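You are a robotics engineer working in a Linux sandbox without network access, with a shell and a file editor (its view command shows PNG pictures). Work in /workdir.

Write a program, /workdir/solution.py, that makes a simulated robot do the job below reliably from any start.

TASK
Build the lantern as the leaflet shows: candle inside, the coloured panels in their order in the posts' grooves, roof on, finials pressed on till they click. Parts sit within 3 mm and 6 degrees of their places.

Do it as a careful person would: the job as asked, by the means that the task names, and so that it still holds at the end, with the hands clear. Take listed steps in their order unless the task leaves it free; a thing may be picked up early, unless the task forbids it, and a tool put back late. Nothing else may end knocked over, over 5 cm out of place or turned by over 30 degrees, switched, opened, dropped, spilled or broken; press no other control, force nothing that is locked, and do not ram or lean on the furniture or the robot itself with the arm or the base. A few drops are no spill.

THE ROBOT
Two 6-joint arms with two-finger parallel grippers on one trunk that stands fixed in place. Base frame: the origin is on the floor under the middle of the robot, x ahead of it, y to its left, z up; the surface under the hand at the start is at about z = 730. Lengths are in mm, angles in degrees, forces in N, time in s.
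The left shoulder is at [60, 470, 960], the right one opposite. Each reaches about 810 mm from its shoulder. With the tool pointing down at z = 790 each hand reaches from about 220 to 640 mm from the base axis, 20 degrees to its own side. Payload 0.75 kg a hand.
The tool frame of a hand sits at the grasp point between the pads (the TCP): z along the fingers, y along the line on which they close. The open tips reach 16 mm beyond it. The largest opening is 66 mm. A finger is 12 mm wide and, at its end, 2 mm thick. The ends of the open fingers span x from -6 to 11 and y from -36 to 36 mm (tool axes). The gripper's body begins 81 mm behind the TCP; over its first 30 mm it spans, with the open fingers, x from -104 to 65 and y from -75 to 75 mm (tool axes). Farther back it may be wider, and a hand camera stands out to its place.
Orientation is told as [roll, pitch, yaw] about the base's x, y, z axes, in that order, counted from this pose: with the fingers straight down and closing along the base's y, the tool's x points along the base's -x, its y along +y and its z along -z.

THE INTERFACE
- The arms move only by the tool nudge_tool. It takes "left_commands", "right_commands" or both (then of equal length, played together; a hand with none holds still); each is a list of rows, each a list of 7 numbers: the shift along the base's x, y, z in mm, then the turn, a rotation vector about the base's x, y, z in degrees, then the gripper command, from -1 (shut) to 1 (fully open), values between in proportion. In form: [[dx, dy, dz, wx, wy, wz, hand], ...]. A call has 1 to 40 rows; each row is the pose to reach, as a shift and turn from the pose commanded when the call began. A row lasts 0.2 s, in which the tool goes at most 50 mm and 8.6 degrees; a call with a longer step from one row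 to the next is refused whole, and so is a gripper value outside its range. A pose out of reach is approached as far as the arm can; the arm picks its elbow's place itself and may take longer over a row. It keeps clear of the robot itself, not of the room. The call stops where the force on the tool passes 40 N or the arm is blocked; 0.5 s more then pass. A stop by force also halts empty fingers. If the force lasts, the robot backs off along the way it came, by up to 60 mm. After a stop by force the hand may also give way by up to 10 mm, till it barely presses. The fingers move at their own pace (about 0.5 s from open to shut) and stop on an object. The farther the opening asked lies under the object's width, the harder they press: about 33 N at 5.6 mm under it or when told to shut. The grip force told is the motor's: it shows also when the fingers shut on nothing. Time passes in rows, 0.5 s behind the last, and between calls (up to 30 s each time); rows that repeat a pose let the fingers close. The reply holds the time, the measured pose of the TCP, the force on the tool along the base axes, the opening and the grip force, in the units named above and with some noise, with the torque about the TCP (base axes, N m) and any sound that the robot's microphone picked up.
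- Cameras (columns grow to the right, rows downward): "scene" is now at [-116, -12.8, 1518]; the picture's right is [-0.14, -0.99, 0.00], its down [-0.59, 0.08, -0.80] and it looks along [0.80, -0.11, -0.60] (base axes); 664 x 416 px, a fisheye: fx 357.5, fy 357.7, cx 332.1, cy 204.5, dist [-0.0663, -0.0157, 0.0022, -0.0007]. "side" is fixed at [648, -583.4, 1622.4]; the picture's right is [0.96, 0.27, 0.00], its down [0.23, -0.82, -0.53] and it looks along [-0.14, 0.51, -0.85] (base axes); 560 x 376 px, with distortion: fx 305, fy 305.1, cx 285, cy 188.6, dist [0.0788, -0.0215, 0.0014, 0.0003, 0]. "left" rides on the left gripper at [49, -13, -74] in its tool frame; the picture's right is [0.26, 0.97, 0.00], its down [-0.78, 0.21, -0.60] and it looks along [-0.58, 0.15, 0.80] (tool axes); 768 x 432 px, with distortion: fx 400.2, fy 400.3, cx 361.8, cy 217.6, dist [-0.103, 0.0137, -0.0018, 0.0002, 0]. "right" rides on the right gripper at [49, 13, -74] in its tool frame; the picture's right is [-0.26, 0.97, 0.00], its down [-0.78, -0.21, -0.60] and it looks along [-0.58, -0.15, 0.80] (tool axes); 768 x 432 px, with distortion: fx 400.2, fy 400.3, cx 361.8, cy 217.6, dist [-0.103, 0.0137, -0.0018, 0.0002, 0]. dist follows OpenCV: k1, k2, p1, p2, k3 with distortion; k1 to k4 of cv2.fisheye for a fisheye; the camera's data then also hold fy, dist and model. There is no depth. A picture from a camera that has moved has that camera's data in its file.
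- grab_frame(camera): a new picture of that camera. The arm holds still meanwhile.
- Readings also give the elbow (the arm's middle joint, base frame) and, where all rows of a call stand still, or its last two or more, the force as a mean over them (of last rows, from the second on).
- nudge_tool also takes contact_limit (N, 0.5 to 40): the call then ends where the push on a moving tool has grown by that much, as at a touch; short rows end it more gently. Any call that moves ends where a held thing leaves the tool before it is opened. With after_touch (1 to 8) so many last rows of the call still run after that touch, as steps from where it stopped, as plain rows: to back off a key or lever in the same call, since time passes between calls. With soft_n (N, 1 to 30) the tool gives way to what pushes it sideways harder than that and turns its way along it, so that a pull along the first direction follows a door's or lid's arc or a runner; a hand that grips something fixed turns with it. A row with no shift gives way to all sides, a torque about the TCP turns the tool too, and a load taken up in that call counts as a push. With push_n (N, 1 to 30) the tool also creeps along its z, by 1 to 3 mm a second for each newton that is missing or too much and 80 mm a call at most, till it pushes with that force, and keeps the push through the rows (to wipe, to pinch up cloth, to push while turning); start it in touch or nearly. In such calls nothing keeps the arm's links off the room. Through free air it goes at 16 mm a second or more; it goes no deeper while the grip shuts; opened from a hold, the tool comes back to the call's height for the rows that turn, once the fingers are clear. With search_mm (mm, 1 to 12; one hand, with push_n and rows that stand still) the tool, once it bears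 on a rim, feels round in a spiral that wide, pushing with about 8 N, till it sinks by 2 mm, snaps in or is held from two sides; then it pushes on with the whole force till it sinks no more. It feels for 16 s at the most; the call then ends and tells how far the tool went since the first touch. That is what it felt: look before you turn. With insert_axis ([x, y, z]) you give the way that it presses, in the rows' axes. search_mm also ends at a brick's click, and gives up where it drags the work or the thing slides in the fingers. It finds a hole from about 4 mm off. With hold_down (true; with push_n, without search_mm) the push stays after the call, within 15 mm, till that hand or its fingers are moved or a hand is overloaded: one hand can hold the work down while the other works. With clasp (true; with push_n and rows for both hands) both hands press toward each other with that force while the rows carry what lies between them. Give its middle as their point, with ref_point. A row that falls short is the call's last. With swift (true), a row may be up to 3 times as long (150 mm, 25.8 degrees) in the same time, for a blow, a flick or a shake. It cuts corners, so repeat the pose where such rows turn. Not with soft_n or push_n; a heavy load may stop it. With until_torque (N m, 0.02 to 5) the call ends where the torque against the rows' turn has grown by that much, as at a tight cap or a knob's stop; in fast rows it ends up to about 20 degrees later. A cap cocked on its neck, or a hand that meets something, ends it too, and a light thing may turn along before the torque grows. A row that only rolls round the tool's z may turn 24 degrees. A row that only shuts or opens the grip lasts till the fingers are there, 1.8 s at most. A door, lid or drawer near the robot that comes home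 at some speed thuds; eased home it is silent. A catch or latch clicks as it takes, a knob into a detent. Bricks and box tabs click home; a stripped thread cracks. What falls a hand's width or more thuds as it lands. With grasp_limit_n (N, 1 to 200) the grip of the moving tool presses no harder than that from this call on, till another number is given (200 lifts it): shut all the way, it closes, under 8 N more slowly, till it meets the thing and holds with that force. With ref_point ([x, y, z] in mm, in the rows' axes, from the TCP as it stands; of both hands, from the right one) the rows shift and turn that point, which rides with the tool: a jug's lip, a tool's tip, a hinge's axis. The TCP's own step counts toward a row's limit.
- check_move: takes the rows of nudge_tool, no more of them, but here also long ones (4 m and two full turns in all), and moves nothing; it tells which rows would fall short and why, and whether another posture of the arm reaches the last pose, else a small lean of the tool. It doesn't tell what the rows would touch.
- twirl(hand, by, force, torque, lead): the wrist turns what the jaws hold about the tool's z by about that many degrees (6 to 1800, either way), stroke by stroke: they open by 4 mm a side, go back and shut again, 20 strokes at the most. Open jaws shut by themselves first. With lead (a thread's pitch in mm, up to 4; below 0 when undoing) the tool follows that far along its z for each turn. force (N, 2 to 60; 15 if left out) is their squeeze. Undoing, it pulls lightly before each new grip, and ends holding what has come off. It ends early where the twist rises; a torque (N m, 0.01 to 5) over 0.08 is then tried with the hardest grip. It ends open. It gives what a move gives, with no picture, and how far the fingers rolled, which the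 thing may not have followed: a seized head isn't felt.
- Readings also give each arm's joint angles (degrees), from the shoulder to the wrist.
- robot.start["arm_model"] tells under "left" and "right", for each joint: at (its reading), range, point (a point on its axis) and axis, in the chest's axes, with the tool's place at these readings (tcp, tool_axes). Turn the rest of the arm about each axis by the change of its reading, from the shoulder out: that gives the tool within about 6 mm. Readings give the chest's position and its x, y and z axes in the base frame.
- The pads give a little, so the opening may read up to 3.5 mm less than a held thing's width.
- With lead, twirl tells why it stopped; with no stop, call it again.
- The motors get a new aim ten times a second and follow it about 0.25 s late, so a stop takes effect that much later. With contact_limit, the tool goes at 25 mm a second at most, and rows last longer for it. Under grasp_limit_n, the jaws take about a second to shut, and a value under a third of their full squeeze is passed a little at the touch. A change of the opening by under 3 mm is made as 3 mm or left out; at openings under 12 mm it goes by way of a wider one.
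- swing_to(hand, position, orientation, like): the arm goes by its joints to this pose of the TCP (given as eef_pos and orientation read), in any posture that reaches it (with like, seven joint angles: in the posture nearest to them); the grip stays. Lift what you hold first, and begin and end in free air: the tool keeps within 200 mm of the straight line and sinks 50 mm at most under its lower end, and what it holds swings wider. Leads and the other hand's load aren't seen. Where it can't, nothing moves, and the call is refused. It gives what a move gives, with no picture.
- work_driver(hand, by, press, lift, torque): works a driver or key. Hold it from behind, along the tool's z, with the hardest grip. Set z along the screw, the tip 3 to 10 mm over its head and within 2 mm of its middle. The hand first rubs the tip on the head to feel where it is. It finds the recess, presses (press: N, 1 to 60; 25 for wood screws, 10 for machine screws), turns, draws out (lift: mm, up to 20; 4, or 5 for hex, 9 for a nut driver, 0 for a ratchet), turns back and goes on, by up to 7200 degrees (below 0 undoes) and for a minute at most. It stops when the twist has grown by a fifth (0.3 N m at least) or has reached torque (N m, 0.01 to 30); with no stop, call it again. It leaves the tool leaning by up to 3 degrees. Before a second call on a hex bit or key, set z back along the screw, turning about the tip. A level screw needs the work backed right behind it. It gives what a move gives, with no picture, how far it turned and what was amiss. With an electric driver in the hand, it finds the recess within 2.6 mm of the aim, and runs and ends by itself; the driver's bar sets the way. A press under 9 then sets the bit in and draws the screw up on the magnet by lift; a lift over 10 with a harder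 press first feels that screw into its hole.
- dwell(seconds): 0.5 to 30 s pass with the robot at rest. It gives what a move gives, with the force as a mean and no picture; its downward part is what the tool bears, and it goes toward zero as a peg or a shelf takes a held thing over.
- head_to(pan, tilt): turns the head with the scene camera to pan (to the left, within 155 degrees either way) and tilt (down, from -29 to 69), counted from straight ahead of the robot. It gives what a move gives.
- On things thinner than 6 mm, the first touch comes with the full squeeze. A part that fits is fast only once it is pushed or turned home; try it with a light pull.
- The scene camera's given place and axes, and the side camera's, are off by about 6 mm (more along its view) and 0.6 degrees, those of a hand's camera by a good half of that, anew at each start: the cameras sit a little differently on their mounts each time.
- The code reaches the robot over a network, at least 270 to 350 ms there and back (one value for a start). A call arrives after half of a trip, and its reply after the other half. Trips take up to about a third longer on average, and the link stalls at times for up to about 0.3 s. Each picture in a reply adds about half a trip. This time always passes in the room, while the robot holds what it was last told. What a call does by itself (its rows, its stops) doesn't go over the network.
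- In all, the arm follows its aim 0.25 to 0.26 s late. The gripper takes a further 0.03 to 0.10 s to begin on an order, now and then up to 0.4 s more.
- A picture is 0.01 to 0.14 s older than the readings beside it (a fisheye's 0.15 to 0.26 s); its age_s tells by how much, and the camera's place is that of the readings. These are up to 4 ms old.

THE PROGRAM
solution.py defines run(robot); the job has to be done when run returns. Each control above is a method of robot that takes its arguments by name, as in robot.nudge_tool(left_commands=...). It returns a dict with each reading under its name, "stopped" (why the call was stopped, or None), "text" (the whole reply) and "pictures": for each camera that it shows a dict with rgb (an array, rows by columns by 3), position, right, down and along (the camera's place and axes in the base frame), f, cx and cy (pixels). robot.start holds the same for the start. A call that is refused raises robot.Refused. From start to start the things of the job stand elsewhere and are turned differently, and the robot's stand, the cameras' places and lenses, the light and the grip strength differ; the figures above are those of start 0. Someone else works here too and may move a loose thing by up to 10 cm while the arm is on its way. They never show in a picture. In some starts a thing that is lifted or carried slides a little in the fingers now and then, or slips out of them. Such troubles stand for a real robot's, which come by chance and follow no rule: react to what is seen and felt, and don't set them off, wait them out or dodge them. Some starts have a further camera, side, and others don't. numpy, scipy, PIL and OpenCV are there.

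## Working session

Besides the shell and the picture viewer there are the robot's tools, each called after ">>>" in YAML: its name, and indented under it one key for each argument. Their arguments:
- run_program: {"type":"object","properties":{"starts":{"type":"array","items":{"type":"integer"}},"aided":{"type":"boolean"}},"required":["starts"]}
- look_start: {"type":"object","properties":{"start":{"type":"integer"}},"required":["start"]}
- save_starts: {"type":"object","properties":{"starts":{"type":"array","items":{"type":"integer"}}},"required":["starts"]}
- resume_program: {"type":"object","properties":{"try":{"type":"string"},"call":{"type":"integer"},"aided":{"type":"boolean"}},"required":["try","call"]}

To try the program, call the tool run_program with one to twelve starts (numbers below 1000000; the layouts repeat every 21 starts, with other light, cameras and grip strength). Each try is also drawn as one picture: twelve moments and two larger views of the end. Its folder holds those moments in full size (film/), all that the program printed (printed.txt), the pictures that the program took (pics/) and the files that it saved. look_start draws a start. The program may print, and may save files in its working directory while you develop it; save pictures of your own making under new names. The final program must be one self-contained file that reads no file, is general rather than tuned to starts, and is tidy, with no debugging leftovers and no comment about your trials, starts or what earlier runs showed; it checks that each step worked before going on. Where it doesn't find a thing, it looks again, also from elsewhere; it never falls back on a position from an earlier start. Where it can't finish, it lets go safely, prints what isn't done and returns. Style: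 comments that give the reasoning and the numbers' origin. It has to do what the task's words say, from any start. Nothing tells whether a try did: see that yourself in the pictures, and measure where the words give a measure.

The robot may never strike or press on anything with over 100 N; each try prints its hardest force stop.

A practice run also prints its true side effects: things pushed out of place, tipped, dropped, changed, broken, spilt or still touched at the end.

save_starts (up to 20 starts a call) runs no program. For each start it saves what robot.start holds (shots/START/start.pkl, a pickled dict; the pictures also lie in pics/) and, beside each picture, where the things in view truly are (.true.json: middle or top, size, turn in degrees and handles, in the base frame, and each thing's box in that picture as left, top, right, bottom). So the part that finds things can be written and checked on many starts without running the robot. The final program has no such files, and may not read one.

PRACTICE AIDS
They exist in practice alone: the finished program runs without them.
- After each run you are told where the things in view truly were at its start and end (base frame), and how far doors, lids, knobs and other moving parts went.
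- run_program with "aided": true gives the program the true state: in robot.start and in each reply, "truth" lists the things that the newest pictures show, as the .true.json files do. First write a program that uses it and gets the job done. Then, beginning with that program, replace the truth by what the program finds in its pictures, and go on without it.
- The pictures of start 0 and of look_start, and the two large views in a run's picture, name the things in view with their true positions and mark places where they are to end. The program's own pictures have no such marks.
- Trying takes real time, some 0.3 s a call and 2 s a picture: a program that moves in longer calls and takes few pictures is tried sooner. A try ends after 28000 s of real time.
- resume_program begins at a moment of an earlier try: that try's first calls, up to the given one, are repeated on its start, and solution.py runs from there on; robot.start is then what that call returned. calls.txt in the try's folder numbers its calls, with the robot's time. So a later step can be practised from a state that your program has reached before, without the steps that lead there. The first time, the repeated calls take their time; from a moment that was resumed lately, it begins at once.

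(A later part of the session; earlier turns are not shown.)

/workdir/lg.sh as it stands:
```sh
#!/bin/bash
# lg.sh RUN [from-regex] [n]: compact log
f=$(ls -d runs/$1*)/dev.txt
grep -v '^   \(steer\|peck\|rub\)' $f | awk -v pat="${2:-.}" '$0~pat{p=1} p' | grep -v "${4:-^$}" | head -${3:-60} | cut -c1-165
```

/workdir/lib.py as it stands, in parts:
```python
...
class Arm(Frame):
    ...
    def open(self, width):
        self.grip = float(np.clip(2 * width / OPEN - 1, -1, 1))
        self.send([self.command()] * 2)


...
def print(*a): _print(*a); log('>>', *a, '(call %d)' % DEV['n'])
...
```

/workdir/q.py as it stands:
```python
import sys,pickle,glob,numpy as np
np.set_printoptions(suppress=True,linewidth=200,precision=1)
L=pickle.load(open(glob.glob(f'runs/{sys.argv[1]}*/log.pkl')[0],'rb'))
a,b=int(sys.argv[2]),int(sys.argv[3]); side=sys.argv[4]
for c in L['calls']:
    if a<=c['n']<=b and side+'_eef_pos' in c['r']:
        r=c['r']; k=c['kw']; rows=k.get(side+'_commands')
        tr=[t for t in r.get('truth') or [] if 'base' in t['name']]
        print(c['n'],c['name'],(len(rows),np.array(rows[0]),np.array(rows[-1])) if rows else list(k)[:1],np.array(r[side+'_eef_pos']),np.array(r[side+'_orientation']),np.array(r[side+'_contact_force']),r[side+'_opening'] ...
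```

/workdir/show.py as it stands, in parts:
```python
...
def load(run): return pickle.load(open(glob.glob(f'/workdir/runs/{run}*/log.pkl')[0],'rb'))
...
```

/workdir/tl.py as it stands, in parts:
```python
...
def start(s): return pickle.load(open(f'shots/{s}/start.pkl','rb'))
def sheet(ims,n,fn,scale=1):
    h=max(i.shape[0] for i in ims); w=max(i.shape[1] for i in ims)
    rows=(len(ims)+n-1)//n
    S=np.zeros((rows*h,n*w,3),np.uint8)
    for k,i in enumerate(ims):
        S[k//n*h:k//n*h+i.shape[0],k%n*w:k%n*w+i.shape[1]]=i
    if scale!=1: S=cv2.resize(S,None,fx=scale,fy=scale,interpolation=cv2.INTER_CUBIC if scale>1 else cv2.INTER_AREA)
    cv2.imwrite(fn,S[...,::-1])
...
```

>>> run_program:
  starts: [118,128,129,130,131,132,133,134,135,136,137,138]
  aided: true

```text
start 118: the program ran to its end; ended at 260 s after 115 calls; force stops 0; side effects: none; picture: runs/032_start118/film.png
truly, at the start (base frame, mm): lantern base middle [571.0, -111.0, 741.0], turned -89.0 degrees; candle holder middle [287.0, 199.0, 745.0], turned 51.0 degrees; battery candle middle [478.0, 206.0, 754.0], turned -70.0 degrees; grooved post middle [593.0, 253.0, 812.0], turned -90.0 degrees; red panel middle [558.0, -277.0, 792.0], turned -90.0 degrees; grooved post middle [593.0, 193.0, 812.0], turned 0.0 degrees; yellow panel middle [470.0, -277.0, 792.0], turned -90.0 degrees; grooved post middle [593.0, 133.0, 812.0], turned 0.0 degrees; green panel middle [602.0, -277.0, 792.0], turned -90.0 degrees; grooved post middle [593.0, 73.0, 812.0], turned -90.0 degrees; blue panel middle [514.0, -277.0, 792.0], turned -90.0 degrees; domed roof middle [538.0, -417.0, 766.0], turned -90.0 degrees; brass finial middle [473.0, 123.0, 751.0], turned -90.0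 degrees; brass finial middle [473.0, 68.0, 751.0], turned -90.0 degrees; brass finial middle [525.0, 123.0, 751.0], turned -90.0 degrees; brass finial middle [525.0, 68.0, 751.0], turned -90.0 degrees
truly, at the end (base frame, mm): lantern base middle [319.0, -14.0, 741.0], turned -90.0 degrees; candle holder middle [261.0, 213.0, 748.0], turned 132.0 degrees; battery candle middle [478.0, 206.0, 754.0], turned -70.0 degrees; grooved post middle [593.0, 253.0, 812.0], turned -90.0 degrees; red panel middle [558.0, -277.0, 792.0], turned -90.0 degrees; grooved post middle [593.0, 193.0, 812.0], turned 0.0 degrees; yellow panel middle [470.0, -277.0, 792.0], turned -90.0 degrees; grooved post middle [593.0, 133.0, 812.0], turned 0.0 degrees; green panel middle [602.0, -277.0, 792.0], turned -90.0 degrees; grooved post middle [593.0, 73.0, 812.0], turned -90.0 degrees; blue panel middle [514.0, -277.0, 792.0], turned -90.0 degrees; domed roof middle [538.0, -417.0, 766.0], turned -90.0 degrees; brass finial middle [473.0, 123.0, 751.0], turned -90.0 degrees; brass finial middle [473.0, 68.0, 751.0], turned -90.0 degrees; brass finial middle [525.0, 123.0, 751.0], turned -90.0 degrees; brass finial middle [525.0, 68.0, 751.0], turned -90.0 degrees
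Trouble: the holder is not where it was
Trouble: the left hand has no free way
Trouble: the holder is not where it was
Trouble: the holder is not where it was
Trouble: the holder is not where it was
Trouble: the holder is not where it was
Trouble: the holder is not where it was
Trouble: the holder is not where it was
Not done: a holder is not in place; a candle is not in place; a post is not in place; a post is not in place; a post is not in place; a post is not in place; a blue panel is not in place; a green panel is not in place; a yellow panel is not in place; a red panel is not in place; a roof is not in place; a finial is not in place; a finial is not in place; a finial is not in place; a finial is not in place; not all finials have clicked
cpu 26 s, 25 pictures, last: take holder, press None

start 128: the program ran to its end; ended at 1662 s after 989 calls; force stops 0; side effects: none; picture: runs/032_start128/film.png
truly, at the start (base frame, mm): lantern base middle [549.0, -95.0, 741.0], turned -87.0 degrees; candle holder middle [320.0, 220.0, 745.0], turned 122.0 degrees; battery candle middle [394.0, 192.0, 748.0], turned 10.0 degrees; grooved post middle [593.0, 253.0, 812.0], turned -90.0 degrees; red panel middle [554.0, -280.0, 792.0], turned -93.0 degrees; grooved post middle [593.0, 193.0, 812.0], turned 0.0 degrees; yellow panel middle [466.0, -274.0, 792.0], turned -93.0 degrees; grooved post middle [593.0, 133.0, 812.0], turned 0.0 degrees; green panel middle [598.0, -282.0, 792.0], turned -93.0 degrees; grooved post middle [593.0, 73.0, 812.0], turned -90.0 degrees; blue panel middle [510.0, -277.0, 792.0], turned -93.0 degrees; domed roof middle [526.0, -418.0, 766.0], turned -93.0 degrees; brass finial middle [473.0, 123.0, 751.0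], turned -90.0 degrees; brass finial middle [473.0, 68.0, 751.0], turned -90.0 degrees; brass finial middle [525.0, 123.0, 751.0], turned -90.0 degrees; brass finial middle [525.0, 68.0, 751.0], turned -90.0 degrees
truly, at the end (base frame, mm): lantern base middle [320.0, -1.0, 741.0], turned -90.0 degrees; candle holder middle [321.0, -1.0, 753.0], turned 107.0 degrees; battery candle middle [322.0, 0.0, 779.0], turned -20.0 degrees; grooved post middle [270.0, 49.0, 812.0], turned -89.0 degrees; red panel middle [269.0, -1.0, 808.0], turned -90.0 degrees; grooved post middle [370.0, -51.0, 813.0], turned 90.0 degrees; yellow panel middle [320.0, -51.0, 808.0], turned -180.0 degrees; grooved post middle [270.0, -51.0, 812.0], turned 1.0 degrees; green panel middle [371.0, 0.0, 808.0], turned -90.0 degrees; grooved post middle [370.0, 49.0, 812.0], turned -180.0 degrees; blue panel middle [320.0, 50.0, 808.0], turned -180.0 degrees; domed roof middle [320.0, -1.0, 897.0], turned 0.0 degrees; brass finial middle [370.0, 49.0, 891.0], turned -140.0 degrees; brass finial middle [270.0, 49.0, 891.0], turned -150.0 degrees; brass finial middle [270.0, -51.0, 891.0], turned -107.0 degrees; brass finial middle [370.0, -50.0, 891.0], turned -92.0 degrees
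The lantern is built.
cpu 182 s, 190 pictures, last: done, press [13, 24, 27, 22]

start 129: the program ran to its end; ended at 1704 s after 984 calls; force stops 0; side effects: none; picture: runs/032_start129/film.png
truly, at the start (base frame, mm): lantern base middle [536.0, -111.0, 741.0], turned -93.0 degrees; candle holder middle [469.0, 214.0, 751.0], turned -5.0 degrees; battery candle middle [337.0, 236.0, 748.0], turned 57.0 degrees; grooved post middle [593.0, 253.0, 812.0], turned -90.0 degrees; red panel middle [558.0, -277.0, 792.0], turned -90.0 degrees; grooved post middle [593.0, 193.0, 812.0], turned 0.0 degrees; yellow panel middle [470.0, -277.0, 792.0], turned -90.0 degrees; grooved post middle [593.0, 133.0, 812.0], turned 0.0 degrees; green panel middle [602.0, -277.0, 792.0], turned -90.0 degrees; grooved post middle [593.0, 73.0, 812.0], turned -90.0 degrees; blue panel middle [514.0, -277.0, 792.0], turned -90.0 degrees; domed roof middle [538.0, -417.0, 766.0], turned -90.0 degrees; brass finial middle [473.0, 123.0, 751.0], turned -90.0 degrees; brass finial middle [473.0, 68.0, 751.0], turned -90.0 degrees; brass finial middle [525.0, 123.0, 751.0], turned -90.0 degrees; brass finial middle [525.0, 68.0, 751.0], turned -90.0 degrees
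truly, at the end (base frame, mm): lantern base middle [310.0, -10.0, 741.0], turned -90.0 degrees; candle holder middle [310.0, -9.0, 753.0], turned -17.0 degrees; battery candle middle [309.0, -9.0, 779.0], turned 28.0 degrees; grooved post middle [259.0, 40.0, 812.0], turned -90.0 degrees; red panel middle [261.0, -10.0, 808.0], turned -90.0 degrees; grooved post middle [360.0, -59.0, 812.0], turned 90.0 degrees; yellow panel middle [310.0, -60.0, 808.0], turned -180.0 degrees; grooved post middle [261.0, -60.0, 812.0], turned 1.0 degrees; green panel middle [361.0, -9.0, 808.0], turned -89.0 degrees; grooved post middle [359.0, 41.0, 812.0], turned -180.0 degrees; blue panel middle [309.0, 41.0, 808.0], turned -179.0 degrees; domed roof middle [311.0, -10.0, 897.0], turned 1.0 degrees; brass finial middle [259.0, 40.0, 891.0], turned -104.0 degrees; brass finial middle [359.0, 41.0, 891.0], turned -104.0 degrees; brass finial middle [261.0, -60.0, 891.0], turned -133.0 degrees; brass finial middle [360.0, -59.0, 891.0], turned -105.0 degrees
The lantern is built.
cpu 181 s, 188 pictures, last: done, press [10, 30, 16, 26]

start 130: the program ran to its end; ended at 12 s after 6 calls; force stops 0; side effects: none; picture: runs/032_start130/film.png
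truly, at the start (base frame, mm): lantern base middle [528.0, -97.0, 741.0], turned -90.0 degrees; candle holder middle [419.0, 180.0, 747.0], turned 72.0 degrees; battery candle middle [503.0, 262.0, 754.0], turned 146.0 degrees; grooved post middle [593.0, 253.0, 812.0], turned -90.0 degrees; red panel middle [572.0, -282.0, 792.0], turned -94.0 degrees; grooved post middle [593.0, 193.0, 812.0], turned 0.0 degrees; yellow panel middle [484.0, -276.0, 792.0], turned -94.0 degrees; grooved post middle [593.0, 133.0, 812.0], turned 0.0 degrees; green panel middle [616.0, -285.0, 792.0], turned -94.0 degrees; grooved post middle [593.0, 73.0, 812.0], turned -90.0 degrees; blue panel middle [528.0, -279.0, 792.0], turned -94.0 degrees; domed roof middle [543.0, -420.0, 766.0], turned -94.0 degrees; brass finial middle [473.0, 123.0, 751.0], turned -90.0 degrees; brass finial middle [473.0, 68.0, 751.0], turned -90.0 degrees; brass finial middle [525.0, 123.0, 751.0], turned -90.0 degrees; brass finial middle [525.0, 68.0, 751.0], turned -90.0 degrees
truly, at the end (base frame, mm): lantern base middle [528.0, -97.0, 741.0], turned -90.0 degrees; candle holder middle [419.0, 180.0, 747.0], turned 72.0 degrees; battery candle middle [503.0, 262.0, 754.0], turned 146.0 degrees; grooved post middle [593.0, 253.0, 812.0], turned -90.0 degrees; red panel middle [572.0, -282.0, 792.0], turned -94.0 degrees; grooved post middle [593.0, 193.0, 812.0], turned 0.0 degrees; yellow panel middle [484.0, -276.0, 792.0], turned -94.0 degrees; grooved post middle [593.0, 133.0, 812.0], turned 0.0 degrees; green panel middle [616.0, -285.0, 792.0], turned -94.0 degrees; grooved post middle [593.0, 73.0, 812.0], turned -90.0 degrees; blue panel middle [528.0, -279.0, 792.0], turned -94.0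 degrees; domed roof middle [543.0, -420.0, 766.0], turned -94.0 degrees; brass finial middle [473.0, 123.0, 751.0], turned -90.0 degrees; brass finial middle [473.0, 68.0, 751.0], turned -90.0 degrees; brass finial middle [525.0, 123.0, 751.0], turned -90.0 degrees; brass finial middle [525.0, 68.0, 751.0], turned -90.0 degrees
t_pose(arm))
    ~~~~~~~~~~~^^^^^^^^^^^^^^^^^^^^^
  File "solution.py", line 952, in travel
    raise Trouble(f"the {arm.side} hand has no free way")
<run_path>.Trouble: the left hand has no free way

cpu 0 s, 0 pictures, last: [], press None

start 131: the program ran to its end; ended at 1945 s after 1172 calls; force stops 1, the hardest at 41 N; side effects: none; picture: runs/032_start131/film.png
truly, at the start (base frame, mm): lantern base middle [552.0, -124.0, 741.0], turned -89.0 degrees; candle holder middle [475.0, 283.0, 751.0], turned 89.0 degrees; battery candle middle [357.0, 205.0, 748.0], turned -119.0 degrees; grooved post middle [593.0, 253.0, 812.0], turned -90.0 degrees; red panel middle [568.0, -283.0, 792.0], turned -90.0 degrees; grooved post middle [593.0, 193.0, 812.0], turned 0.0 degrees; yellow panel middle [480.0, -283.0, 792.0], turned -90.0 degrees; grooved post middle [593.0, 133.0, 812.0], turned 0.0 degrees; green panel middle [612.0, -283.0, 792.0], turned -90.0 degrees; grooved post middle [593.0, 73.0, 812.0], turned -90.0 degrees; blue panel middle [524.0, -283.0, 792.0], turned -90.0 degrees; domed roof middle [548.0, -423.0, 766.0], turned -90.0 degrees; brass finial middle [473.0, 123.0, 751.0], turned -90.0 degrees; brass finial middle [473.0, 68.0, 751.0], turned -90.0 degrees; brass finial middle [525.0, 123.0, 751.0], turned -90.0 degrees; brass finial middle [525.0, 68.0, 751.0], turned -90.0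 degrees
truly, at the end (base frame, mm): lantern base middle [317.0, -12.0, 741.0], turned -90.0 degrees; candle holder middle [316.0, -13.0, 753.0], turned 77.0 degrees; battery candle middle [315.0, -13.0, 779.0], turned -149.0 degrees; grooved post middle [266.0, 38.0, 813.0], turned -90.0 degrees; red panel middle [267.0, -13.0, 808.0], turned -89.0 degrees; grooved post middle [367.0, -62.0, 813.0], turned 90.0 degrees; yellow panel middle [317.0, -62.0, 808.0], turned -180.0 degrees; grooved post middle [267.0, -62.0, 812.0], turned 0.0 degrees; green panel middle [368.0, -12.0, 808.0], turned -90.0 degrees; grooved post middle [367.0, 38.0, 812.0], turned -180.0 degrees; blue panel middle [316.0, 39.0, 808.0], turned -180.0 degrees; domed roof middle [317.0, -12.0, 897.0], turned 0.0 degrees; brass finial middle [367.0, 38.0, 891.0], turned -136.0 degrees; brass finial middle [266.0, 38.0, 891.0], turned -120.0 degrees; brass finial middle [267.0, -62.0, 891.0], turned -105.0 degrees; brass finial middle [367.0, -62.0, 891.0], turned -104.0 degrees
Trouble: the roof did not go in
The lantern is built.
cpu 220 s, 243 pictures, last: done, press [18, 25, 30, 24]

start 132: the program did not end by itself; ended at 45524 s after 42549 calls; force stops 0; side effects: none; picture: runs/032_start132/film.png
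truly, at the start (base frame, mm): lantern base middle [559.0, -82.0, 741.0], turned -86.0 degrees; candle holder middle [419.0, 198.0, 747.0], turned -56.0 degrees; battery candle middle [288.0, 233.0, 748.0], turned 146.0 degrees; grooved post middle [593.0, 253.0, 812.0], turned -90.0 degrees; red panel middle [558.0, -277.0, 792.0], turned -90.0 degrees; grooved post middle [593.0, 193.0, 812.0], turned 0.0 degrees; yellow panel middle [470.0, -277.0, 792.0], turned -90.0 degrees; grooved post middle [593.0, 133.0, 812.0], turned 0.0 degrees; green panel middle [602.0, -277.0, 792.0], turned -90.0 degrees; grooved post middle [593.0, 73.0, 812.0], turned -90.0 degrees; blue panel middle [514.0, -277.0, 792.0], turned -90.0 degrees; domed roof middle [538.0, -417.0, 766.0], turned -90.0 degrees; brass finial middle [473.0, 123.0, 751.0], turned -90.0 degrees; brass finial middle [473.0, 68.0, 751.0], turned -90.0 degrees; brass finial middle [525.0, 123.0, 751.0], turned -90.0 degrees; brass finial middle [525.0, 68.0, 751.0], turned -90.0 degrees
truly, at the end (base frame, mm): lantern base middle [310.0, -13.0, 741.0], turned -90.0 degrees; candle holder middle [419.0, 198.0, 747.0], turned -56.0 degrees; battery candle middle [288.0, 233.0, 748.0], turned 146.0 degrees; grooved post middle [593.0, 253.0, 812.0], turned -90.0 degrees; red panel middle [558.0, -277.0, 792.0], turned -90.0 degrees; grooved post middle [593.0, 193.0, 812.0], turned 0.0 degrees; yellow panel middle [470.0, -277.0, 792.0], turned -90.0 degrees; grooved post middle [593.0, 133.0, 812.0], turned 0.0 degrees; green panel middle [602.0, -277.0, 792.0], turned -90.0 degrees; grooved post middle [593.0, 73.0, 812.0], turned -90.0 degrees; blue panel middle [514.0, -277.0, 792.0], turned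 -90.0 degrees; domed roof middle [538.0, -417.0, 766.0], turned -90.0 degrees; brass finial middle [473.0, 123.0, 751.0], turned -90.0 degrees; brass finial middle [473.0, 68.0, 751.0], turned -90.0 degrees; brass finial middle [525.0, 123.0, 751.0], turned -90.0 degrees; brass finial middle [525.0, 68.0, 751.0], turned -90.0 degrees

start 133: the program ran to its end; ended at 2230 s after 1298 calls; force stops 0; side effects: none; picture: runs/032_start133/film.png
truly, at the start (base frame, mm): lantern base middle [554.0, -115.0, 741.0], turned -83.0 degrees; candle holder middle [484.0, 352.0, 745.0], turned -100.0 degrees; battery candle middle [382.0, 223.0, 748.0], turned 177.0 degrees; grooved post middle [593.0, 253.0, 812.0], turned -90.0 degrees; red panel middle [566.0, -282.0, 792.0], turned -89.0 degrees; grooved post middle [593.0, 193.0, 812.0], turned 0.0 degrees; yellow panel middle [478.0, -283.0, 792.0], turned -89.0 degrees; grooved post middle [593.0, 133.0, 812.0], turned 0.0 degrees; green panel middle [610.0, -281.0, 792.0], turned -89.0 degrees; grooved post middle [593.0, 73.0, 812.0], turned -90.0 degrees; blue panel middle [522.0, -282.0, 792.0], turned -89.0 degrees; domed roof middle [548.0, -422.0, 766.0], turned -89.0 degrees; brass finial middle [473.0, 123.0, 751.0], turned -90.0 degrees; brass finial middle [473.0, 68.0, 751.0], turned -90.0 degrees; brass finial middle [525.0, 123.0, 751.0], turned -90.0 degrees; brass finial middle [525.0, 68.0, 751.0], turned -90.0 degrees
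truly, at the end (base frame, mm): lantern base middle [313.0, -13.0, 741.0], turned -89.0 degrees; candle holder middle [312.0, -14.0, 753.0], turned -144.0 degrees; battery candle middle [311.0, -15.0, 779.0], turned 163.0 degrees; grooved post middle [262.0, 37.0, 813.0], turned -90.0 degrees; red panel middle [263.0, -13.0, 808.0], turned -89.0 degrees; grooved post middle [363.0, -63.0, 813.0], turned 90.0 degrees; yellow panel middle [313.0, -63.0, 808.0], turned -179.0 degrees; grooved post middle [263.0, -64.0, 812.0], turned 1.0 degrees; green panel middle [363.0, -13.0, 808.0], turned -89.0 degrees; grooved post middle [362.0, 38.0, 812.0], turned -179.0 degrees; blue panel middle [312.0, 38.0, 808.0], turned 1.0 degrees; domed roof middle [313.0, -13.0, 897.0], turned 0.0 degrees; brass finial middle [261.0, 37.0, 891.0], turned -124.0 degrees; brass finial middle [362.0, 38.0, 891.0], turned -88.0 degrees; brass finial middle [263.0, -64.0, 891.0], turned -130.0 degrees; brass finial middle [363.0, -63.0, 891.0], turned -105.0 degrees
Trouble: the finial is not where it was
Trouble: the finial did not go in
Trouble: the finial did not go in
The lantern is built.
cpu 279 s, 309 pictures, last: done, press [23, 12, 14, 26]

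start 134: the program ran to its end; ended at 1730 s after 1009 calls; force stops 0; side effects: none; picture: runs/032_start134/film.png
truly, at the start (base frame, mm): lantern base middle [532.0, -114.0, 741.0], turned -92.0 degrees; candle holder middle [491.0, 235.0, 751.0], turned 20.0 degrees; battery candle middle [380.0, 241.0, 748.0], turned -60.0 degrees; grooved post middle [593.0, 253.0, 812.0], turned -90.0 degrees; red panel middle [543.0, -278.0, 792.0], turned -90.0 degrees; grooved post middle [593.0, 193.0, 812.0], turned 0.0 degrees; yellow panel middle [455.0, -278.0, 792.0], turned -90.0 degrees; grooved post middle [593.0, 133.0, 812.0], turned 0.0 degrees; green panel middle [587.0, -278.0, 792.0], turned -90.0 degrees; grooved post middle [593.0, 73.0, 812.0], turned -90.0 degrees; blue panel middle [499.0, -278.0, 792.0], turned -90.0 degrees; domed roof middle [524.0, -418.0, 766.0], turned -90.0 degrees; brass finial middle [473.0, 123.0, 751.0], turned -90.0 degrees; brass finial middle [473.0, 68.0, 751.0], turned -90.0 degrees; brass finial middle [525.0, 123.0, 751.0], turned -90.0 degrees; brass finial middle [525.0, 68.0, 751.0], turned -90.0 degrees
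truly, at the end (base frame, mm): lantern base middle [316.0, -12.0, 741.0], turned -90.0 degrees; candle holder middle [316.0, -12.0, 753.0], turned 19.0 degrees; battery candle middle [316.0, -12.0, 779.0], turned -75.0 degrees; grooved post middle [266.0, 38.0, 812.0], turned -90.0 degrees; red panel middle [266.0, -12.0, 808.0], turned -90.0 degrees; grooved post middle [366.0, -62.0, 812.0], turned 89.0 degrees; yellow panel middle [316.0, -62.0, 808.0], turned -180.0 degrees; grooved post middle [266.0, -63.0, 812.0], turned 0.0 degrees; green panel middle [367.0, -12.0, 808.0], turned -90.0 degrees; grooved post middle [366.0, 38.0, 812.0], turned -180.0 degrees; blue panel middle [316.0, 39.0, 808.0], turned -180.0 degrees; domed roof middle [315.0, -13.0, 897.0], turned 1.0 degrees; brass finial middle [366.0, 38.0, 891.0], turned -105.0 degrees; brass finial middle [266.0, -63.0, 891.0], turned -75.0 degrees; brass finial middle [266.0, 38.0, 891.0], turned -90.0 degrees; brass finial middle [366.0, -62.0, 891.0], turned -106.0 degrees
The lantern is built.
cpu 183 s, 196 pictures, last: done, press [15, 21, 22]

start 135: the program ran to its end; ended at 1719 s after 1012 calls; force stops 0; side effects: none; picture: runs/032_start135/film.png
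truly, at the start (base frame, mm): lantern base middle [540.0, -103.0, 741.0], turned -92.0 degrees; candle holder middle [375.0, 309.0, 745.0], turned 14.0 degrees; battery candle middle [464.0, 181.0, 754.0], turned 150.0 degrees; grooved post middle [593.0, 253.0, 812.0], turned -90.0 degrees; red panel middle [558.0, -277.0, 792.0], turned -90.0 degrees; grooved post middle [593.0, 193.0, 812.0], turned 0.0 degrees; yellow panel middle [470.0, -277.0, 792.0], turned -90.0 degrees; grooved post middle [593.0, 133.0, 812.0], turned 0.0 degrees; green panel middle [602.0, -277.0, 792.0], turned -90.0 degrees; grooved post middle [593.0, 73.0, 812.0], turned -90.0 degrees; blue panel middle [514.0, -277.0, 792.0], turned -90.0 degrees; domed roof middle [538.0, -417.0, 766.0], turned -90.0 degrees; brass finial middle [473.0, 123.0, 751.0], turned -90.0 degrees; brass finial middle [473.0, 68.0, 751.0], turned -90.0 degrees; brass finial middle [525.0, 123.0, 751.0], turned -90.0 degrees; brass finial middle [525.0, 68.0, 751.0], turned -90.0 degrees
truly, at the end (base frame, mm): lantern base middle [309.0, -1.0, 741.0], turned -89.0 degrees; candle holder middle [308.0, 0.0, 753.0], turned -16.0 degrees; battery candle middle [308.0, -1.0, 779.0], turned 148.0 degrees; grooved post middle [258.0, 48.0, 812.0], turned -87.0 degrees; red panel middle [259.0, -2.0, 808.0], turned -89.0 degrees; grooved post middle [360.0, -50.0, 812.0], turned 90.0 degrees; yellow panel middle [309.0, -50.0, 808.0], turned -179.0 degrees; grooved post middle [259.0, -52.0, 812.0], turned 1.0 degrees; green panel middle [360.0, 0.0, 808.0], turned -89.0 degrees; grooved post middle [358.0, 51.0, 812.0], turned -178.0 degrees; blue panel middle [307.0, 50.0, 808.0], turned -178.0 degrees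; domed roof middle [309.0, -1.0, 897.0], turned 1.0 degrees; brass finial middle [257.0, 48.0, 891.0], turned -116.0 degrees; brass finial middle [358.0, 51.0, 891.0], turned -89.0 degrees; brass finial middle [259.0, -52.0, 891.0], turned -133.0 degrees; brass finial middle [360.0, -50.0, 891.0], turned -105.0 degrees
Trouble: the finial is not where it was
The lantern is built.
cpu 195 s, 202 pictures, last: done, press [18, 28, 25, 11]

start 136: the program ran to its end; ended at 1714 s after 1008 calls; force stops 1, the hardest at 40 N; side effects: none; picture: runs/032_start136/film.png
truly, at the start (base frame, mm): lantern base middle [535.0, -117.0, 741.0], turned -89.0 degrees; candle holder middle [376.0, 204.0, 745.0], turned -125.0 degrees; battery candle middle [350.0, 274.0, 748.0], turned -86.0 degrees; grooved post middle [593.0, 253.0, 812.0], turned -90.0 degrees; red panel middle [581.0, -281.0, 792.0], turned -93.0 degrees; grooved post middle [593.0, 193.0, 812.0], turned 0.0 degrees; yellow panel middle [493.0, -276.0, 792.0], turned -93.0 degrees; grooved post middle [593.0, 133.0, 812.0], turned 0.0 degrees; green panel middle [625.0, -284.0, 792.0], turned -93.0 degrees; grooved post middle [593.0, 73.0, 812.0], turned -90.0 degrees; blue panel middle [537.0, -279.0, 792.0], turned -93.0 degrees; domed roof middle [553.0, -420.0, 766.0], turned -93.0 degrees; brass finial middle [473.0, 123.0, 751.0], turned -90.0 degrees; brass finial middle [473.0, 68.0, 751.0], turned -90.0 degrees; brass finial middle [525.0, 123.0, 751.0], turned -90.0 degrees; brass finial middle [525.0, 68.0, 751.0], turned -90.0 degrees
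truly, at the end (base frame, mm): lantern base middle [312.0, -17.0, 741.0], turned -91.0 degrees; candle holder middle [312.0, -17.0, 753.0], turned -139.0 degrees; battery candle middle [311.0, -18.0, 779.0], turned -132.0 degrees; grooved post middle [262.0, 34.0, 812.0], turned -91.0 degrees; red panel middle [261.0, -17.0, 808.0], turned -91.0 degrees; grooved post middle [361.0, -67.0, 812.0], turned 89.0 degrees; yellow panel middle [312.0, -66.0, 808.0], turned 180.0 degrees; grooved post middle [261.0, -66.0, 812.0], turned -1.0 degrees; green panel middle [363.0, -18.0, 808.0], turned -91.0 degrees; grooved post middle [363.0, 33.0, 812.0], turned 180.0 degrees; blue panel middle [312.0, 34.0, 808.0], turned 179.0 degrees; domed roof middle [312.0, -17.0, 897.0], turned -1.0 degrees; brass finial middle [363.0, 33.0, 891.0], turned -103.0 degrees; brass finial middle [262.0, 34.0, 891.0], turned -89.0 degrees; brass finial middle [261.0, -66.0, 891.0], turned -118.0 degrees; brass finial middle [361.0, -67.0, 891.0], turned -105.0 degrees
The lantern is built.
cpu 183 s, 191 pictures, last: done, press [27, 20, 20, 4]

start 137: the program ran to its end; ended at 1888 s after 1114 calls; force stops 0; side effects: none; picture: runs/032_start137/film.png
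truly, at the start (base frame, mm): lantern base middle [569.0, -105.0, 741.0], turned -97.0 degrees; candle holder middle [454.0, 213.0, 751.0], turned -34.0 degrees; battery candle middle [365.0, 216.0, 748.0], turned 129.0 degrees; grooved post middle [593.0, 253.0, 812.0], turned -90.0 degrees; red panel middle [556.0, -285.0, 792.0], turned -92.0 degrees; grooved post middle [593.0, 193.0, 812.0], turned 0.0 degrees; yellow panel middle [468.0, -281.0, 792.0], turned -92.0 degrees; grooved post middle [593.0, 133.0, 812.0], turned 0.0 degrees; green panel middle [600.0, -287.0, 792.0], turned -92.0 degrees; grooved post middle [593.0, 73.0, 812.0], turned -90.0 degrees; blue panel middle [512.0, -283.0, 792.0], turned -92.0 degrees; domed roof middle [531.0, -424.0, 766.0], turned -92.0 degrees; brass finial middle [473.0, 123.0, 751.0], turned -90.0 degrees; brass finial middle [473.0, 68.0, 751.0], turned -90.0 degrees; brass finial middle [525.0, 123.0, 751.0], turned -90.0 degrees; brass finial middle [525.0, 68.0, 751.0], turned -90.0 degrees
truly, at the end (base frame, mm): lantern base middle [313.0, -12.0, 741.0], turned -91.0 degrees; candle holder middle [314.0, -12.0, 753.0], turned -65.0 degrees; battery candle middle [314.0, -11.0, 779.0], turned 114.0 degrees; grooved post middle [264.0, 39.0, 812.0], turned -91.0 degrees; red panel middle [264.0, -10.0, 808.0], turned -91.0 degrees; grooved post middle [363.0, -63.0, 812.0], turned 90.0 degrees; yellow panel middle [312.0, -63.0, 808.0], turned 179.0 degrees; grooved post middle [263.0, -61.0, 812.0], turned -4.0 degrees; green panel middle [364.0, -12.0, 808.0], turned -91.0 degrees; grooved post middle [364.0, 38.0, 812.0], turned 179.0 degrees; blue panel middle [314.0, 39.0, 808.0], turned 179.0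 degrees; domed roof middle [313.0, -12.0, 897.0], turned -1.0 degrees; brass finial middle [364.0, 38.0, 891.0], turned -107.0 degrees; brass finial middle [264.0, 39.0, 891.0], turned -91.0 degrees; brass finial middle [263.0, -61.0, 891.0], turned -136.0 degrees; brass finial middle [363.0, -63.0, 891.0], turned -90.0 degrees
The lantern is built.
cpu 205 s, 210 pictures, last: done, press [14, 8, 14, 32]

start 138: the program ran to its end; ended at 1898 s after 1148 calls; force stops 0; side effects: none; picture: runs/032_start138/film.png
truly, at the start (base frame, mm): lantern base middle [528.0, -97.0, 741.0], turned -90.0 degrees; candle holder middle [375.0, 307.0, 745.0], turned 58.0 degrees; battery candle middle [313.0, 202.0, 748.0], turned -118.0 degrees; grooved post middle [593.0, 253.0, 812.0], turned -90.0 degrees; red panel middle [548.0, -276.0, 792.0], turned -90.0 degrees; grooved post middle [593.0, 193.0, 812.0], turned 0.0 degrees; yellow panel middle [460.0, -276.0, 792.0], turned -90.0 degrees; grooved post middle [593.0, 133.0, 812.0], turned 0.0 degrees; green panel middle [592.0, -276.0, 792.0], turned -90.0 degrees; grooved post middle [593.0, 73.0, 812.0], turned -90.0 degrees; blue panel middle [504.0, -276.0, 792.0], turned -90.0 degrees; domed roof middle [528.0, -416.0, 766.0], turned -90.0 degrees; brass finial middle [473.0, 123.0, 751.0], turned -90.0 degrees; brass finial middle [473.0, 68.0, 751.0], turned -90.0 degrees; brass finial middle [525.0, 123.0, 751.0], turned -90.0 degrees; brass finial middle [525.0, 68.0, 751.0], turned -90.0 degrees
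truly, at the end (base frame, mm): lantern base middle [318.0, -11.0, 741.0], turned -90.0 degrees; candle holder middle [319.0, -12.0, 753.0], turned 28.0 degrees; battery candle middle [319.0, -13.0, 779.0], turned -134.0 degrees; grooved post middle [268.0, 39.0, 813.0], turned -90.0 degrees; red panel middle [269.0, -12.0, 808.0], turned -90.0 degrees; grooved post middle [369.0, -62.0, 813.0], turned 90.0 degrees; yellow panel middle [318.0, -62.0, 808.0], turned 180.0 degrees; grooved post middle [268.0, -62.0, 812.0], turned 0.0 degrees; green panel middle [369.0, -12.0, 808.0], turned -90.0 degrees; grooved post middle [369.0, 38.0, 812.0], turned -179.0 degrees; blue panel middle [318.0, 39.0, 808.0], turned 179.0 degrees; domed roof middle [318.0, -12.0, 897.0], turned 0.0 degrees; brass finial middle [268.0, 39.0, 891.0], turned -137.0 degrees; brass finial middle [369.0, 38.0, 891.0], turned -120.0 degrees; brass finial middle [268.0, -62.0, 891.0], turned -104.0 degrees; brass finial middle [369.0, -62.0, 891.0], turned -106.0 degrees
Trouble: the yellow panel is not where it was
The lantern is built.
cpu 215 s, 240 pictures, last: done, press [23, 15, 13]
```

```bash
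cd /workdir
./lg.sh 032_start118 "take holder" 70; echo; cat runs/032_start130/calls.txt | cut -c1-220 | head; python3 q.py 032_start130 1 6 left | cut -c1-220; ls runs/032_start132; sed -n '40,60p' runs/032_start132/calls.txt | cut -c1-150;  sed -n '3000,3006p' runs/032_start132/calls.txt | cut -c1-250
```

```text
== call 45 t 95: take holder
  plan holder [279. 201. 734.] -> [314. -12. 738.] left lean 0 pads [ 0.  0. 26.] yaws -45 -60 0.9s
   pic 8 holder: True found 0.87 surprise 1.0 n 185 move [ 3.6 -0.5 -3.6 -0.7  0.7 -0. ] 
   pic 9 holder: True found 0.86 surprise 0.6 n 178 move [-0.   0.  -0.4 -0.3  0.1 -0. ] 
  grip 46.7 32.7 call 58
   [call 60] heard None stopped stopped in row 3 (left hand): the held thing left the tool; the commanded pose is now the measured one
>> Trouble: the holder is not where it was (call 62)
== call 62 t 122: set_in holder
== call 65 t 127: take holder
  SEARCH pic 10 holder [248. 209. 734.] err [-13.  -4.   2.] yaw 0 true 132.0 tilt 55 [0.86]
  plan holder [248. 209. 734.] -> [314. -12. 738.] left lean 0 pads [ 0.  0. 26.] yaws 0 -60 0.6s
   pic 11 holder: True found 0.51 surprise 2.6 n 181 move [  8.7  -0.1  -3.5  -1.  -11.6  -0. ] 
  grip 65.9 0.1 call 73
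>> Trouble: the left hand has no free way (call 73)
== call 73 t 141: take holder
  plan holder [256. 209. 731.] -> [313. -11. 738.] left lean 20 pads [ 0.  0. 26.] yaws 180 -60 1.0s
   pic 12 holder: False found 0.14 surprise 1.4 n 206 move [ 0.4 -1.8 -0.6  0.9  0.3  0.1] 
   pic 12 holder: False found 0.21 surprise 3.8 n 203 move [  9.6   4.9 -12.6  -0.6  -1.4  -0.6] 
>> Trouble: the holder is not where it was (call 75)
== call 75 t 151: take holder
  SEARCH pic 13 holder [250. 208. 734.] err [-12.  -4.   2.] yaw 0 true 132.0 tilt 55 [0.82]
  plan holder [250. 208. 734.] -> [313. -12. 738.] left lean 0 pads [ 0.  0. 26.] yaws 0 -60 0.6s
   pic 14 holder: False found 0.49 surprise 0.8 n 183 move [ 2.2  1.9 -2.2  2.7 -0.2 -0. ] 
   pic 14 holder: False found 0.51 surprise 0.9 n 184 move [ 2.6  2.3 -2.5  3.7 -0.7 -0. ] 
>> Trouble: the holder is not where it was (call 82)
== call 82 t 169: take holder
  SEARCH pic 15 holder lost [0.09]
  SEARCH pic 16 holder [253. 210. 733.] err [-10.  -4.   1.] yaw -0 true 132.0 tilt 55 [0.84]
  plan holder [253. 210. 733.] -> [313. -12. 738.] left lean 15 pads [ 0.  0. 26.] yaws -165 -60 1.0s
   pic 17 holder: False found 0.27 surprise 4.4 n 206 move [ 3.7 11.  -6.7 14.9 -0.  -1.2] 
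   pic 17 holder: False found 0.30 surprise 4.8 n 208 move [ 3.6 12.7 -7.6 18.2 -0.1 -0.1] 
>> Trouble: the holder is not where it was (call 91)
== call 91 t 191: take holder
  SEARCH pic 18 holder [253. 210. 733.] err [-10.  -3.   0.] yaw -0 true 132.0 tilt 55 [0.78]
  plan holder [253. 210. 733.] -> [314. -12. 738.] left lean 15 pads [ 0.  0. 26.] yaws -165 -60 1.0s
   pic 19 holder: False found 0.36 surprise 5.0 n 208 move [ 5.8 12.  -6.8 16.9 -4.  -1.1] 
   pic 19 holder: False found 0.35 surprise 4.7 n 209 move [ 5.8 12.2 -6.7 17.3 -4.  -0.1] 
>> Trouble: the holder is not where it was (call 98)
== call 98 t 214: take holder
  SEARCH pic 20 holder [250. 208. 734.] err [-11.  -5.   2.] yaw 0 true 132.0 tilt 55 [0.87]
  plan holder [250. 208. 734.] -> [314. -12. 738.] left lean 0 pads [ 0.  0. 26.] yaws 0 -60 0.5s
   pic 21 holder: False found 0.44 surprise 1.6 n 181 move [ 4.7  1.1 -2.7  1.1 -7.5 -0. ] 
   pic 21 holder: False found 0.45 surprise 1.6 n 181 move [ 4.8  1.1 -2.8  1.  -7.6 -0. ] 
>> Trouble: the holder is not where it was (call 105)
== call 105 t 231: take holder
  SEARCH pic 22 holder lost [0.24]
  SEARCH pic 23 holder [254. 210. 733.] err [-10.  -4.   0.] yaw -0 true 132.0 tilt 55 [0.79]
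  plan holder [254. 210. 733.] -> [314. -12. 738.] left lean 20 pads [ 0.  0. 26.] yaws -165 -60 1.0s
   pic 24 holder: False found 0.24 surprise 3.2 n 198 move [ 0.6  7.1 -4.5 10.5  4.2 -0.9] 
   pic 24 holder: False found 0.31 surprise 4.9 n 207 move [ 3.4 12.8 -7.1 18.5  1.  -0.1] 
>> Trouble: the holder is not where it was (call 114)
== call 114 t 253: take holder
>> Not done: a holder is not in place; a candle is not in place; a post is not in place; a post is not in place; a post is not in place; a post is not in place; a bl

1 1.9 s nudge_tool
2 3.9 s nudge_tool
3 5.7 s nudge_tool
4 7.7 s nudge_tool
5 9.7 s nudge_tool
6 11.7 s nudge_tool
1 nudge_tool (6, array([ 0.4,  0.4,  0.1, -0. ,  0. ,  0. ,  1. ]), array([ 1.6,  1.5, 15. , -0.6,  0.6,  0. ,  1. ])) [ 324.4  721.3 1078. ] [-1.7  1.8  0.1] [-5.1 -4.7 -4.6] 66.0 [([528.0, -97.0, 741.0], -90.0)]
2 nudge_tool (6, array([ 0.1,  0.1, -3.5, -0.3,  0.4,  0. ,  1. ]), array([ 0.3,  0.2, 16.5, -0.3,  0.4,  0. ,  1. ])) [ 325.1  722.3 1094.2] [-2.2  2.3  0.1] [-5.1 -4.7 -5.1] 66.0 [([528.0, -97.0, 741.0], -90.0)]
3 nudge_tool (5, array([ 0.7,  1. , -3.8, -0.5,  0.5,  0. ,  1. ]), array([ 0.8,  1.1, 16.2, -0.5,  0.5,  0. ,  1. ])) [ 326.2  723.4 1110.5] [-2.6  2.8  0.1] [-4.9 -4.8 -5.1] 66.0 [([528.0, -97.0, 741.0], -90.0)]
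4 nudge_tool (6, array([ 1.1,  1.1, -3.7, -0.4,  0.5,  0. ,  1. ]), array([ 1.2,  1.2, 16.3, -0.4,  0.5,  0. ,  1. ])) [ 327.7  725.2 1126.3] [-3.1  3.3  0.1] [-6.1 -6.  -6.9] 66.0 [([528.0, -97.0, 741.0], -90.0)]
5 nudge_tool (6, array([ 1.5,  1.8, -4.2, -0.5,  0.5,  0. ,  1. ]), array([ 1.6,  1.9, 15.7, -0.5,  0.5,  0. ,  1. ])) [ 329.7  727.  1142.6] [-3.6  3.8  0.1] [-4.9 -6.2 -6.2] 66.0 [([528.0, -97.0, 741.0], -90.0)]
6 nudge_tool (6, array([ 2. ,  1.8, -3.7, -0.5,  0.5,  0. ,  1. ]), array([ 2.1,  1.9, 16.2, -0.5,  0.5,  0. ,  1. ])) [ 332.2  729.4 1159.2] [-4.1  4.3  0.1] [-6.6 -6.6 -7.6] 66.0 [([528.0, -97.0, 741.0], -90.0)]
calls.txt
film
film.png
pics
printed.txt
solution.py
40 82.1 s nudge_tool
41 82.4 s grab_frame
42 84.9 s nudge_tool
43 86.8 s nudge_tool
44 87.8 s nudge_tool
45 88.8 s nudge_tool
46 89.9 s nudge_tool
47 91.0 s nudge_tool
48 92.0 s nudge_tool
49 93.1 s nudge_tool
50 94.2 s nudge_tool
51 95.2 s nudge_tool
52 96.2 s nudge_tool
53 97.3 s nudge_tool
54 98.3 s nudge_tool
55 99.3 s nudge_tool
56 100.4 s nudge_tool
57 101.5 s nudge_tool
58 102.5 s nudge_tool
59 103.6 s nudge_tool
60 104.7 s nudge_tool
3000 3247.8 s nudge_tool
3001 3248.9 s nudge_tool
3002 3250.0 s nudge_tool
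3003 3251.1 s nudge_tool
3004 3252.2 s nudge_tool
3005 3253.2 s nudge_tool
3006 3254.3 s nudge_tool
```

```bash
cd /workdir && python3 q.py 032_start118 56 65 left | cut -c1-230; python3 - <<'E'
import pickle,glob
for f in sorted(glob.glob('shots/*/start.pkl'),key=lambda f:int(f.split('/')[1])):
    s=pickle.load(open(f,'rb')); print(f.split('/')[1],[round(x) for x in s['left_eef_pos']],[round(x) for x in s['right_eef_pos']],end=' | ')
E
python3 -c "
import cv2,glob
from tl import sheet
print(sorted(glob.glob('runs/032_start130/pics/*png')),sorted(glob.glob('runs/032_start132/film/*'))[:14])"
```

```text
56 nudge_tool (1, array([-2.1,  1.9,  0.6,  0. ,  0. ,  0. ,  1. ]), array([-2.1,  1.9,  0.6,  0. ,  0. ,  0. ,  1. ])) [289.  196.1 770.5] [ -4.2  -1.1 -41.9] [ 1.8 -0.6  0.6] 65.9 [([319.0, -14.0, 741.0], -90.0)]
57 nudge_tool (1, array([-0.9,  0.8,  0.4,  0. ,  0. ,  0. ,  1. ]), array([-0.9,  0.8,  0.4,  0. ,  0. ,  0. ,  1. ])) [286.8 197.9 769.5] [ -4.2  -0.8 -41.9] [ 2.5 -2.4 -1.3] 65.9 [([319.0, -14.0, 741.0], -90.0)]
58 nudge_tool (2, array([ 0.,  0.,  0.,  0.,  0.,  0., -1.]), array([ 0.,  0.,  0.,  0.,  0.,  0., -1.])) [285.6 198.1 769. ] [ -4.1  -0.6 -41.7] [ 0.7 -0.3 -0.9] 46.7 [([319.0, -14.0, 741.0], -90.0)]
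59 nudge_tool (5, array([ 0.8, -0.9,  3.9, -0.2, -0.2, -0. , -1. ]), array([ 3.9, -4.4, 19.6, -0.9, -0.8, -0. , -1. ])) [285.5 199.  779.8] [ -4.1  -0.5 -42.1] [ 0.7 -1.3 -6.2] 46.7 [([319.0, -14.0, 741.0], -90.0)]
60 nudge_tool (3, array([-0.1, -0.4,  4. ,  0. ,  0. ,  0. , -1. ]), array([-0.4, -1.3, 12. ,  0. ,  0. ,  0. , -1. ])) [286.4 197.  792.5] [ -4.1  -0.5 -41.9] [-0.9 -0.6 -1.1] 0.0 [([319.0, -14.0, 741.0], -90.0)]
61 nudge_tool (4, array([ 0.2, -0.9,  3.8,  0. ,  0. ,  0. , -1. ]), array([ 0.6, -3.5, 15.1,  0. ,  0. ,  0. , -1. ])) [283.8 199.1 797.6] [ -4.1   0.9 -41.8] [ 0.4 -0.3 -4.5] 0.0 [([319.0, -14.0, 741.0], -90.0)]
62 nudge_tool (2, array([ 0. ,  0.4,  1. , -0.6, -0.3, -0.1, -1. ]), array([ 0.1,  0.7,  1.9, -1.2, -0.6, -0.2, -1. ])) [286.  196.3 801.7] [ -4.3  -0.3 -41.7] [ 4.4 -4.1 -2.7] 0.0 [([319.0, -14.0, 741.0], -90.0)]
63 nudge_tool (2, array([ 4.4, -0.9, -3.7,  0.8, -0.8,  0.5, -1. ]), array([ 4.4, -0.9, -3.7,  0.8, -0.8,  0.5, -1. ])) [289.4 196.7 802. ] [ -3.3  -1.  -41.7] [ 0.   0.9 -0.5] 0.0 [([319.0, -14.0, 741.0], -90.0)]
64 nudge_tool (2, array([0. , 0. , 0. , 0. , 0. , 0. , 0.9]), array([0. , 0. , 0. , 0. , 0. , 0. , 0.9])) [290.2 195.8 802.6] [ -3.3  -1.1 -41.5] [ 0.1 -0.4 -0.9] 61.9 [([319.0, -14.0, 741.0], -90.0)]
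65 nudge_tool (9, array([ 5.1, -1.9,  2.2,  0.1, -1.3,  0.2,  0.9]), array([ 3. , -3. , 47.9, -0.2, -1.1, -0.2,  0.9])) [293.4 194.4 843.6] [ -2.4  -1.3 -41.9] [ 1.3  0.1 -5.1] 61.9 [([319.0, -14.0, 741.0], -90.0)]
0 [394, 139, 967] [379, -177, 998] | 1 [325, 142, 1039] [321, -148, 1021] | 2 [328, 134, 1059] [338, -104, 973] | 3 [368, 199, 1012] [275, -93, 1074] | 4 [320, 153, 1034] [338, -104, 984] | 5 [402, 214, 968] [332, -125, 1047] | 6 [390, 149, 969] [333, -119, 985] | 7 [320, 152, 1027] [337, -110, 1013] | 8 [322, 148, 1011] [334, -117, 1030] | 9 [381, 173, 978] [336, -113, 978] | 10 [325, 141, 1049] [273, -100, 1070] | 11 [379, 177, 994] [327, -136, 1024] | 12 [275, 94, 1064] [324, -143, 996] | 13 [276, 92, 1076] [333, -122, 1048] | 14 [337, 110, 1004] [378, -178, 990] | 15 [366, 204, 1012] [386, -159, 967] | 16 [323, 146, 1039] [369, -196, 1009] | 17 [314, 165, 1076] [391, -147, 975] | 18 [335, 114, 1022] [373, -190, 982] | 19 [324, 144, 996] [375, -184, 1005] | 20 [274, 96, 1074] [324, -142, 1011] | 21 [328, 133, 996] [337, -108, 1028] | 22 [348, 692, 1037] [356, -220, 1063] | 23 [332, 123, 1006] [381, -172, 982] | 24 [310, 172, 1073] [426, -228, 968] | 25 [391, 148, 973] [274, -95, 1069] | 26 [328, 717, 1064] [368, -198, 1019] | 27 [374, 188, 983] [330, -130, 1025] | 28 [321, 149, 1011] [386, -160, 977] | 29 [322, 148, 1034] [333, -118, 1019] | 30 [272, 102, 1065] [318, -156, 1042] | 31 [374, 186, 982] [335, -114, 976] | 32 [324, 145, 1039] [377, -180, 1004] | 33 [327, 137, 1001] [380, -174, 971] | 34 [318, 157, 1075] [312, -168, 1063] | 35 [333, 121, 995] [387, -160, 976] | 36 [380, 175, 1000] [337, -108, 1005] | 37 [396, 135, 969] [336, -109, 987] | 38 [334, 120, 1047] [328, -132, 1033] | 39 [333, 120, 1013] [378, -178, 978] | ['runs/032_start130/pics/000_left.png',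 'runs/032_start130/pics/000_right.png', 'runs/032_start130/pics/000_scene.png', 'runs/032_start130/pics/000_side.png'] ['runs/032_start132/film/00_0s.png', 'runs/032_start132/film/01_578s.png', 'runs/032_start132/film/02_2464s.png', 'runs/032_start132/film/03_4567s.png', 'runs/032_start132/film/04_7634s.png', 'runs/032_start132/film/05_11511s.png', 'runs/032_start132/film/06_15664s.png', 'runs/032_start132/film/07_23616s.png', 'runs/032_start132/film/08_27545s.png', 'runs/032_start132/film/09_32129s.png', 'runs/032_start132/film/10_39449s.png', 'runs/032_start132/film/11_45524s.png']
```

>>> look_start:
  start: 130

```text
time: 0.0
left_eef_pos: [324.3, 721.2, 1061.5]
left_orientation: [-1.4, 1.4, 0.1]
left_contact_force: [-1.0, -0.2, -0.9]
left_wrist_torque: [0.01, 0.03, -0.01]
left_opening: 66.0
left_finger_force: 0.0
left_joint angles: [-43.6, 2.4, 0.0, 86.9, 0.0, 92.8, -43.5]
left_elbow: [112.1, 519.1, 1257.0]
right_eef_pos: [331.4, -124.6, 1043.2]
right_orientation: [-0.6, 0.4, 0.0]
right_contact_force: [1.5, 0.1, -0.2]
right_wrist_torque: [-0.01, -0.01, 0.03]
right_opening: 66.0
right_finger_force: 0.1
right_joint angles: [51.8, 16.5, 0.0, 71.2, 0.0, 93.1, 51.8]
right_elbow: [147.8, -358.1, 1231.0]
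chest position: [-0.1, -0.1, 960.0]
chest axes: [[1.0, 0.0, 0.0], [0.0, 1.0, 0.0], [0.0, 0.0, 1.0]]
head pan, tilt: [-18.2, 62.8]
pictures: runs/033_start130/pics/000_scene.png, runs/033_start130/pics/000_right.png, runs/033_start130/pics/000_left.png, runs/033_start130/pics/000_side.png
```

```bash
cd /workdir && python3 -c "
import cv2,glob,numpy as np
from tl import sheet
L=lambda f,k=1: cv2.resize(cv2.imread(f)[:,:,::-1],None,fx=k,fy=k,interpolation=cv2.INTER_AREA)
a=[L('runs/032_start130/pics/000_left.png',.8),L('runs/032_start130/pics/000_side.png'),L('runs/032_start132/film/01_578s.png'),L(sorted(glob.glob('runs/032_start118/film/*'))[-1])]
print([x.shape for x in a]); a=[cv2.resize(x,(700,int(700*x.shape[0]/x.shape[1]))) for x in a]
sheet(a,2,'v/a.png')"
```

```text
[(346, 614, 3), (376, 560, 3), (400, 640, 3), (400, 640, 3)]
```

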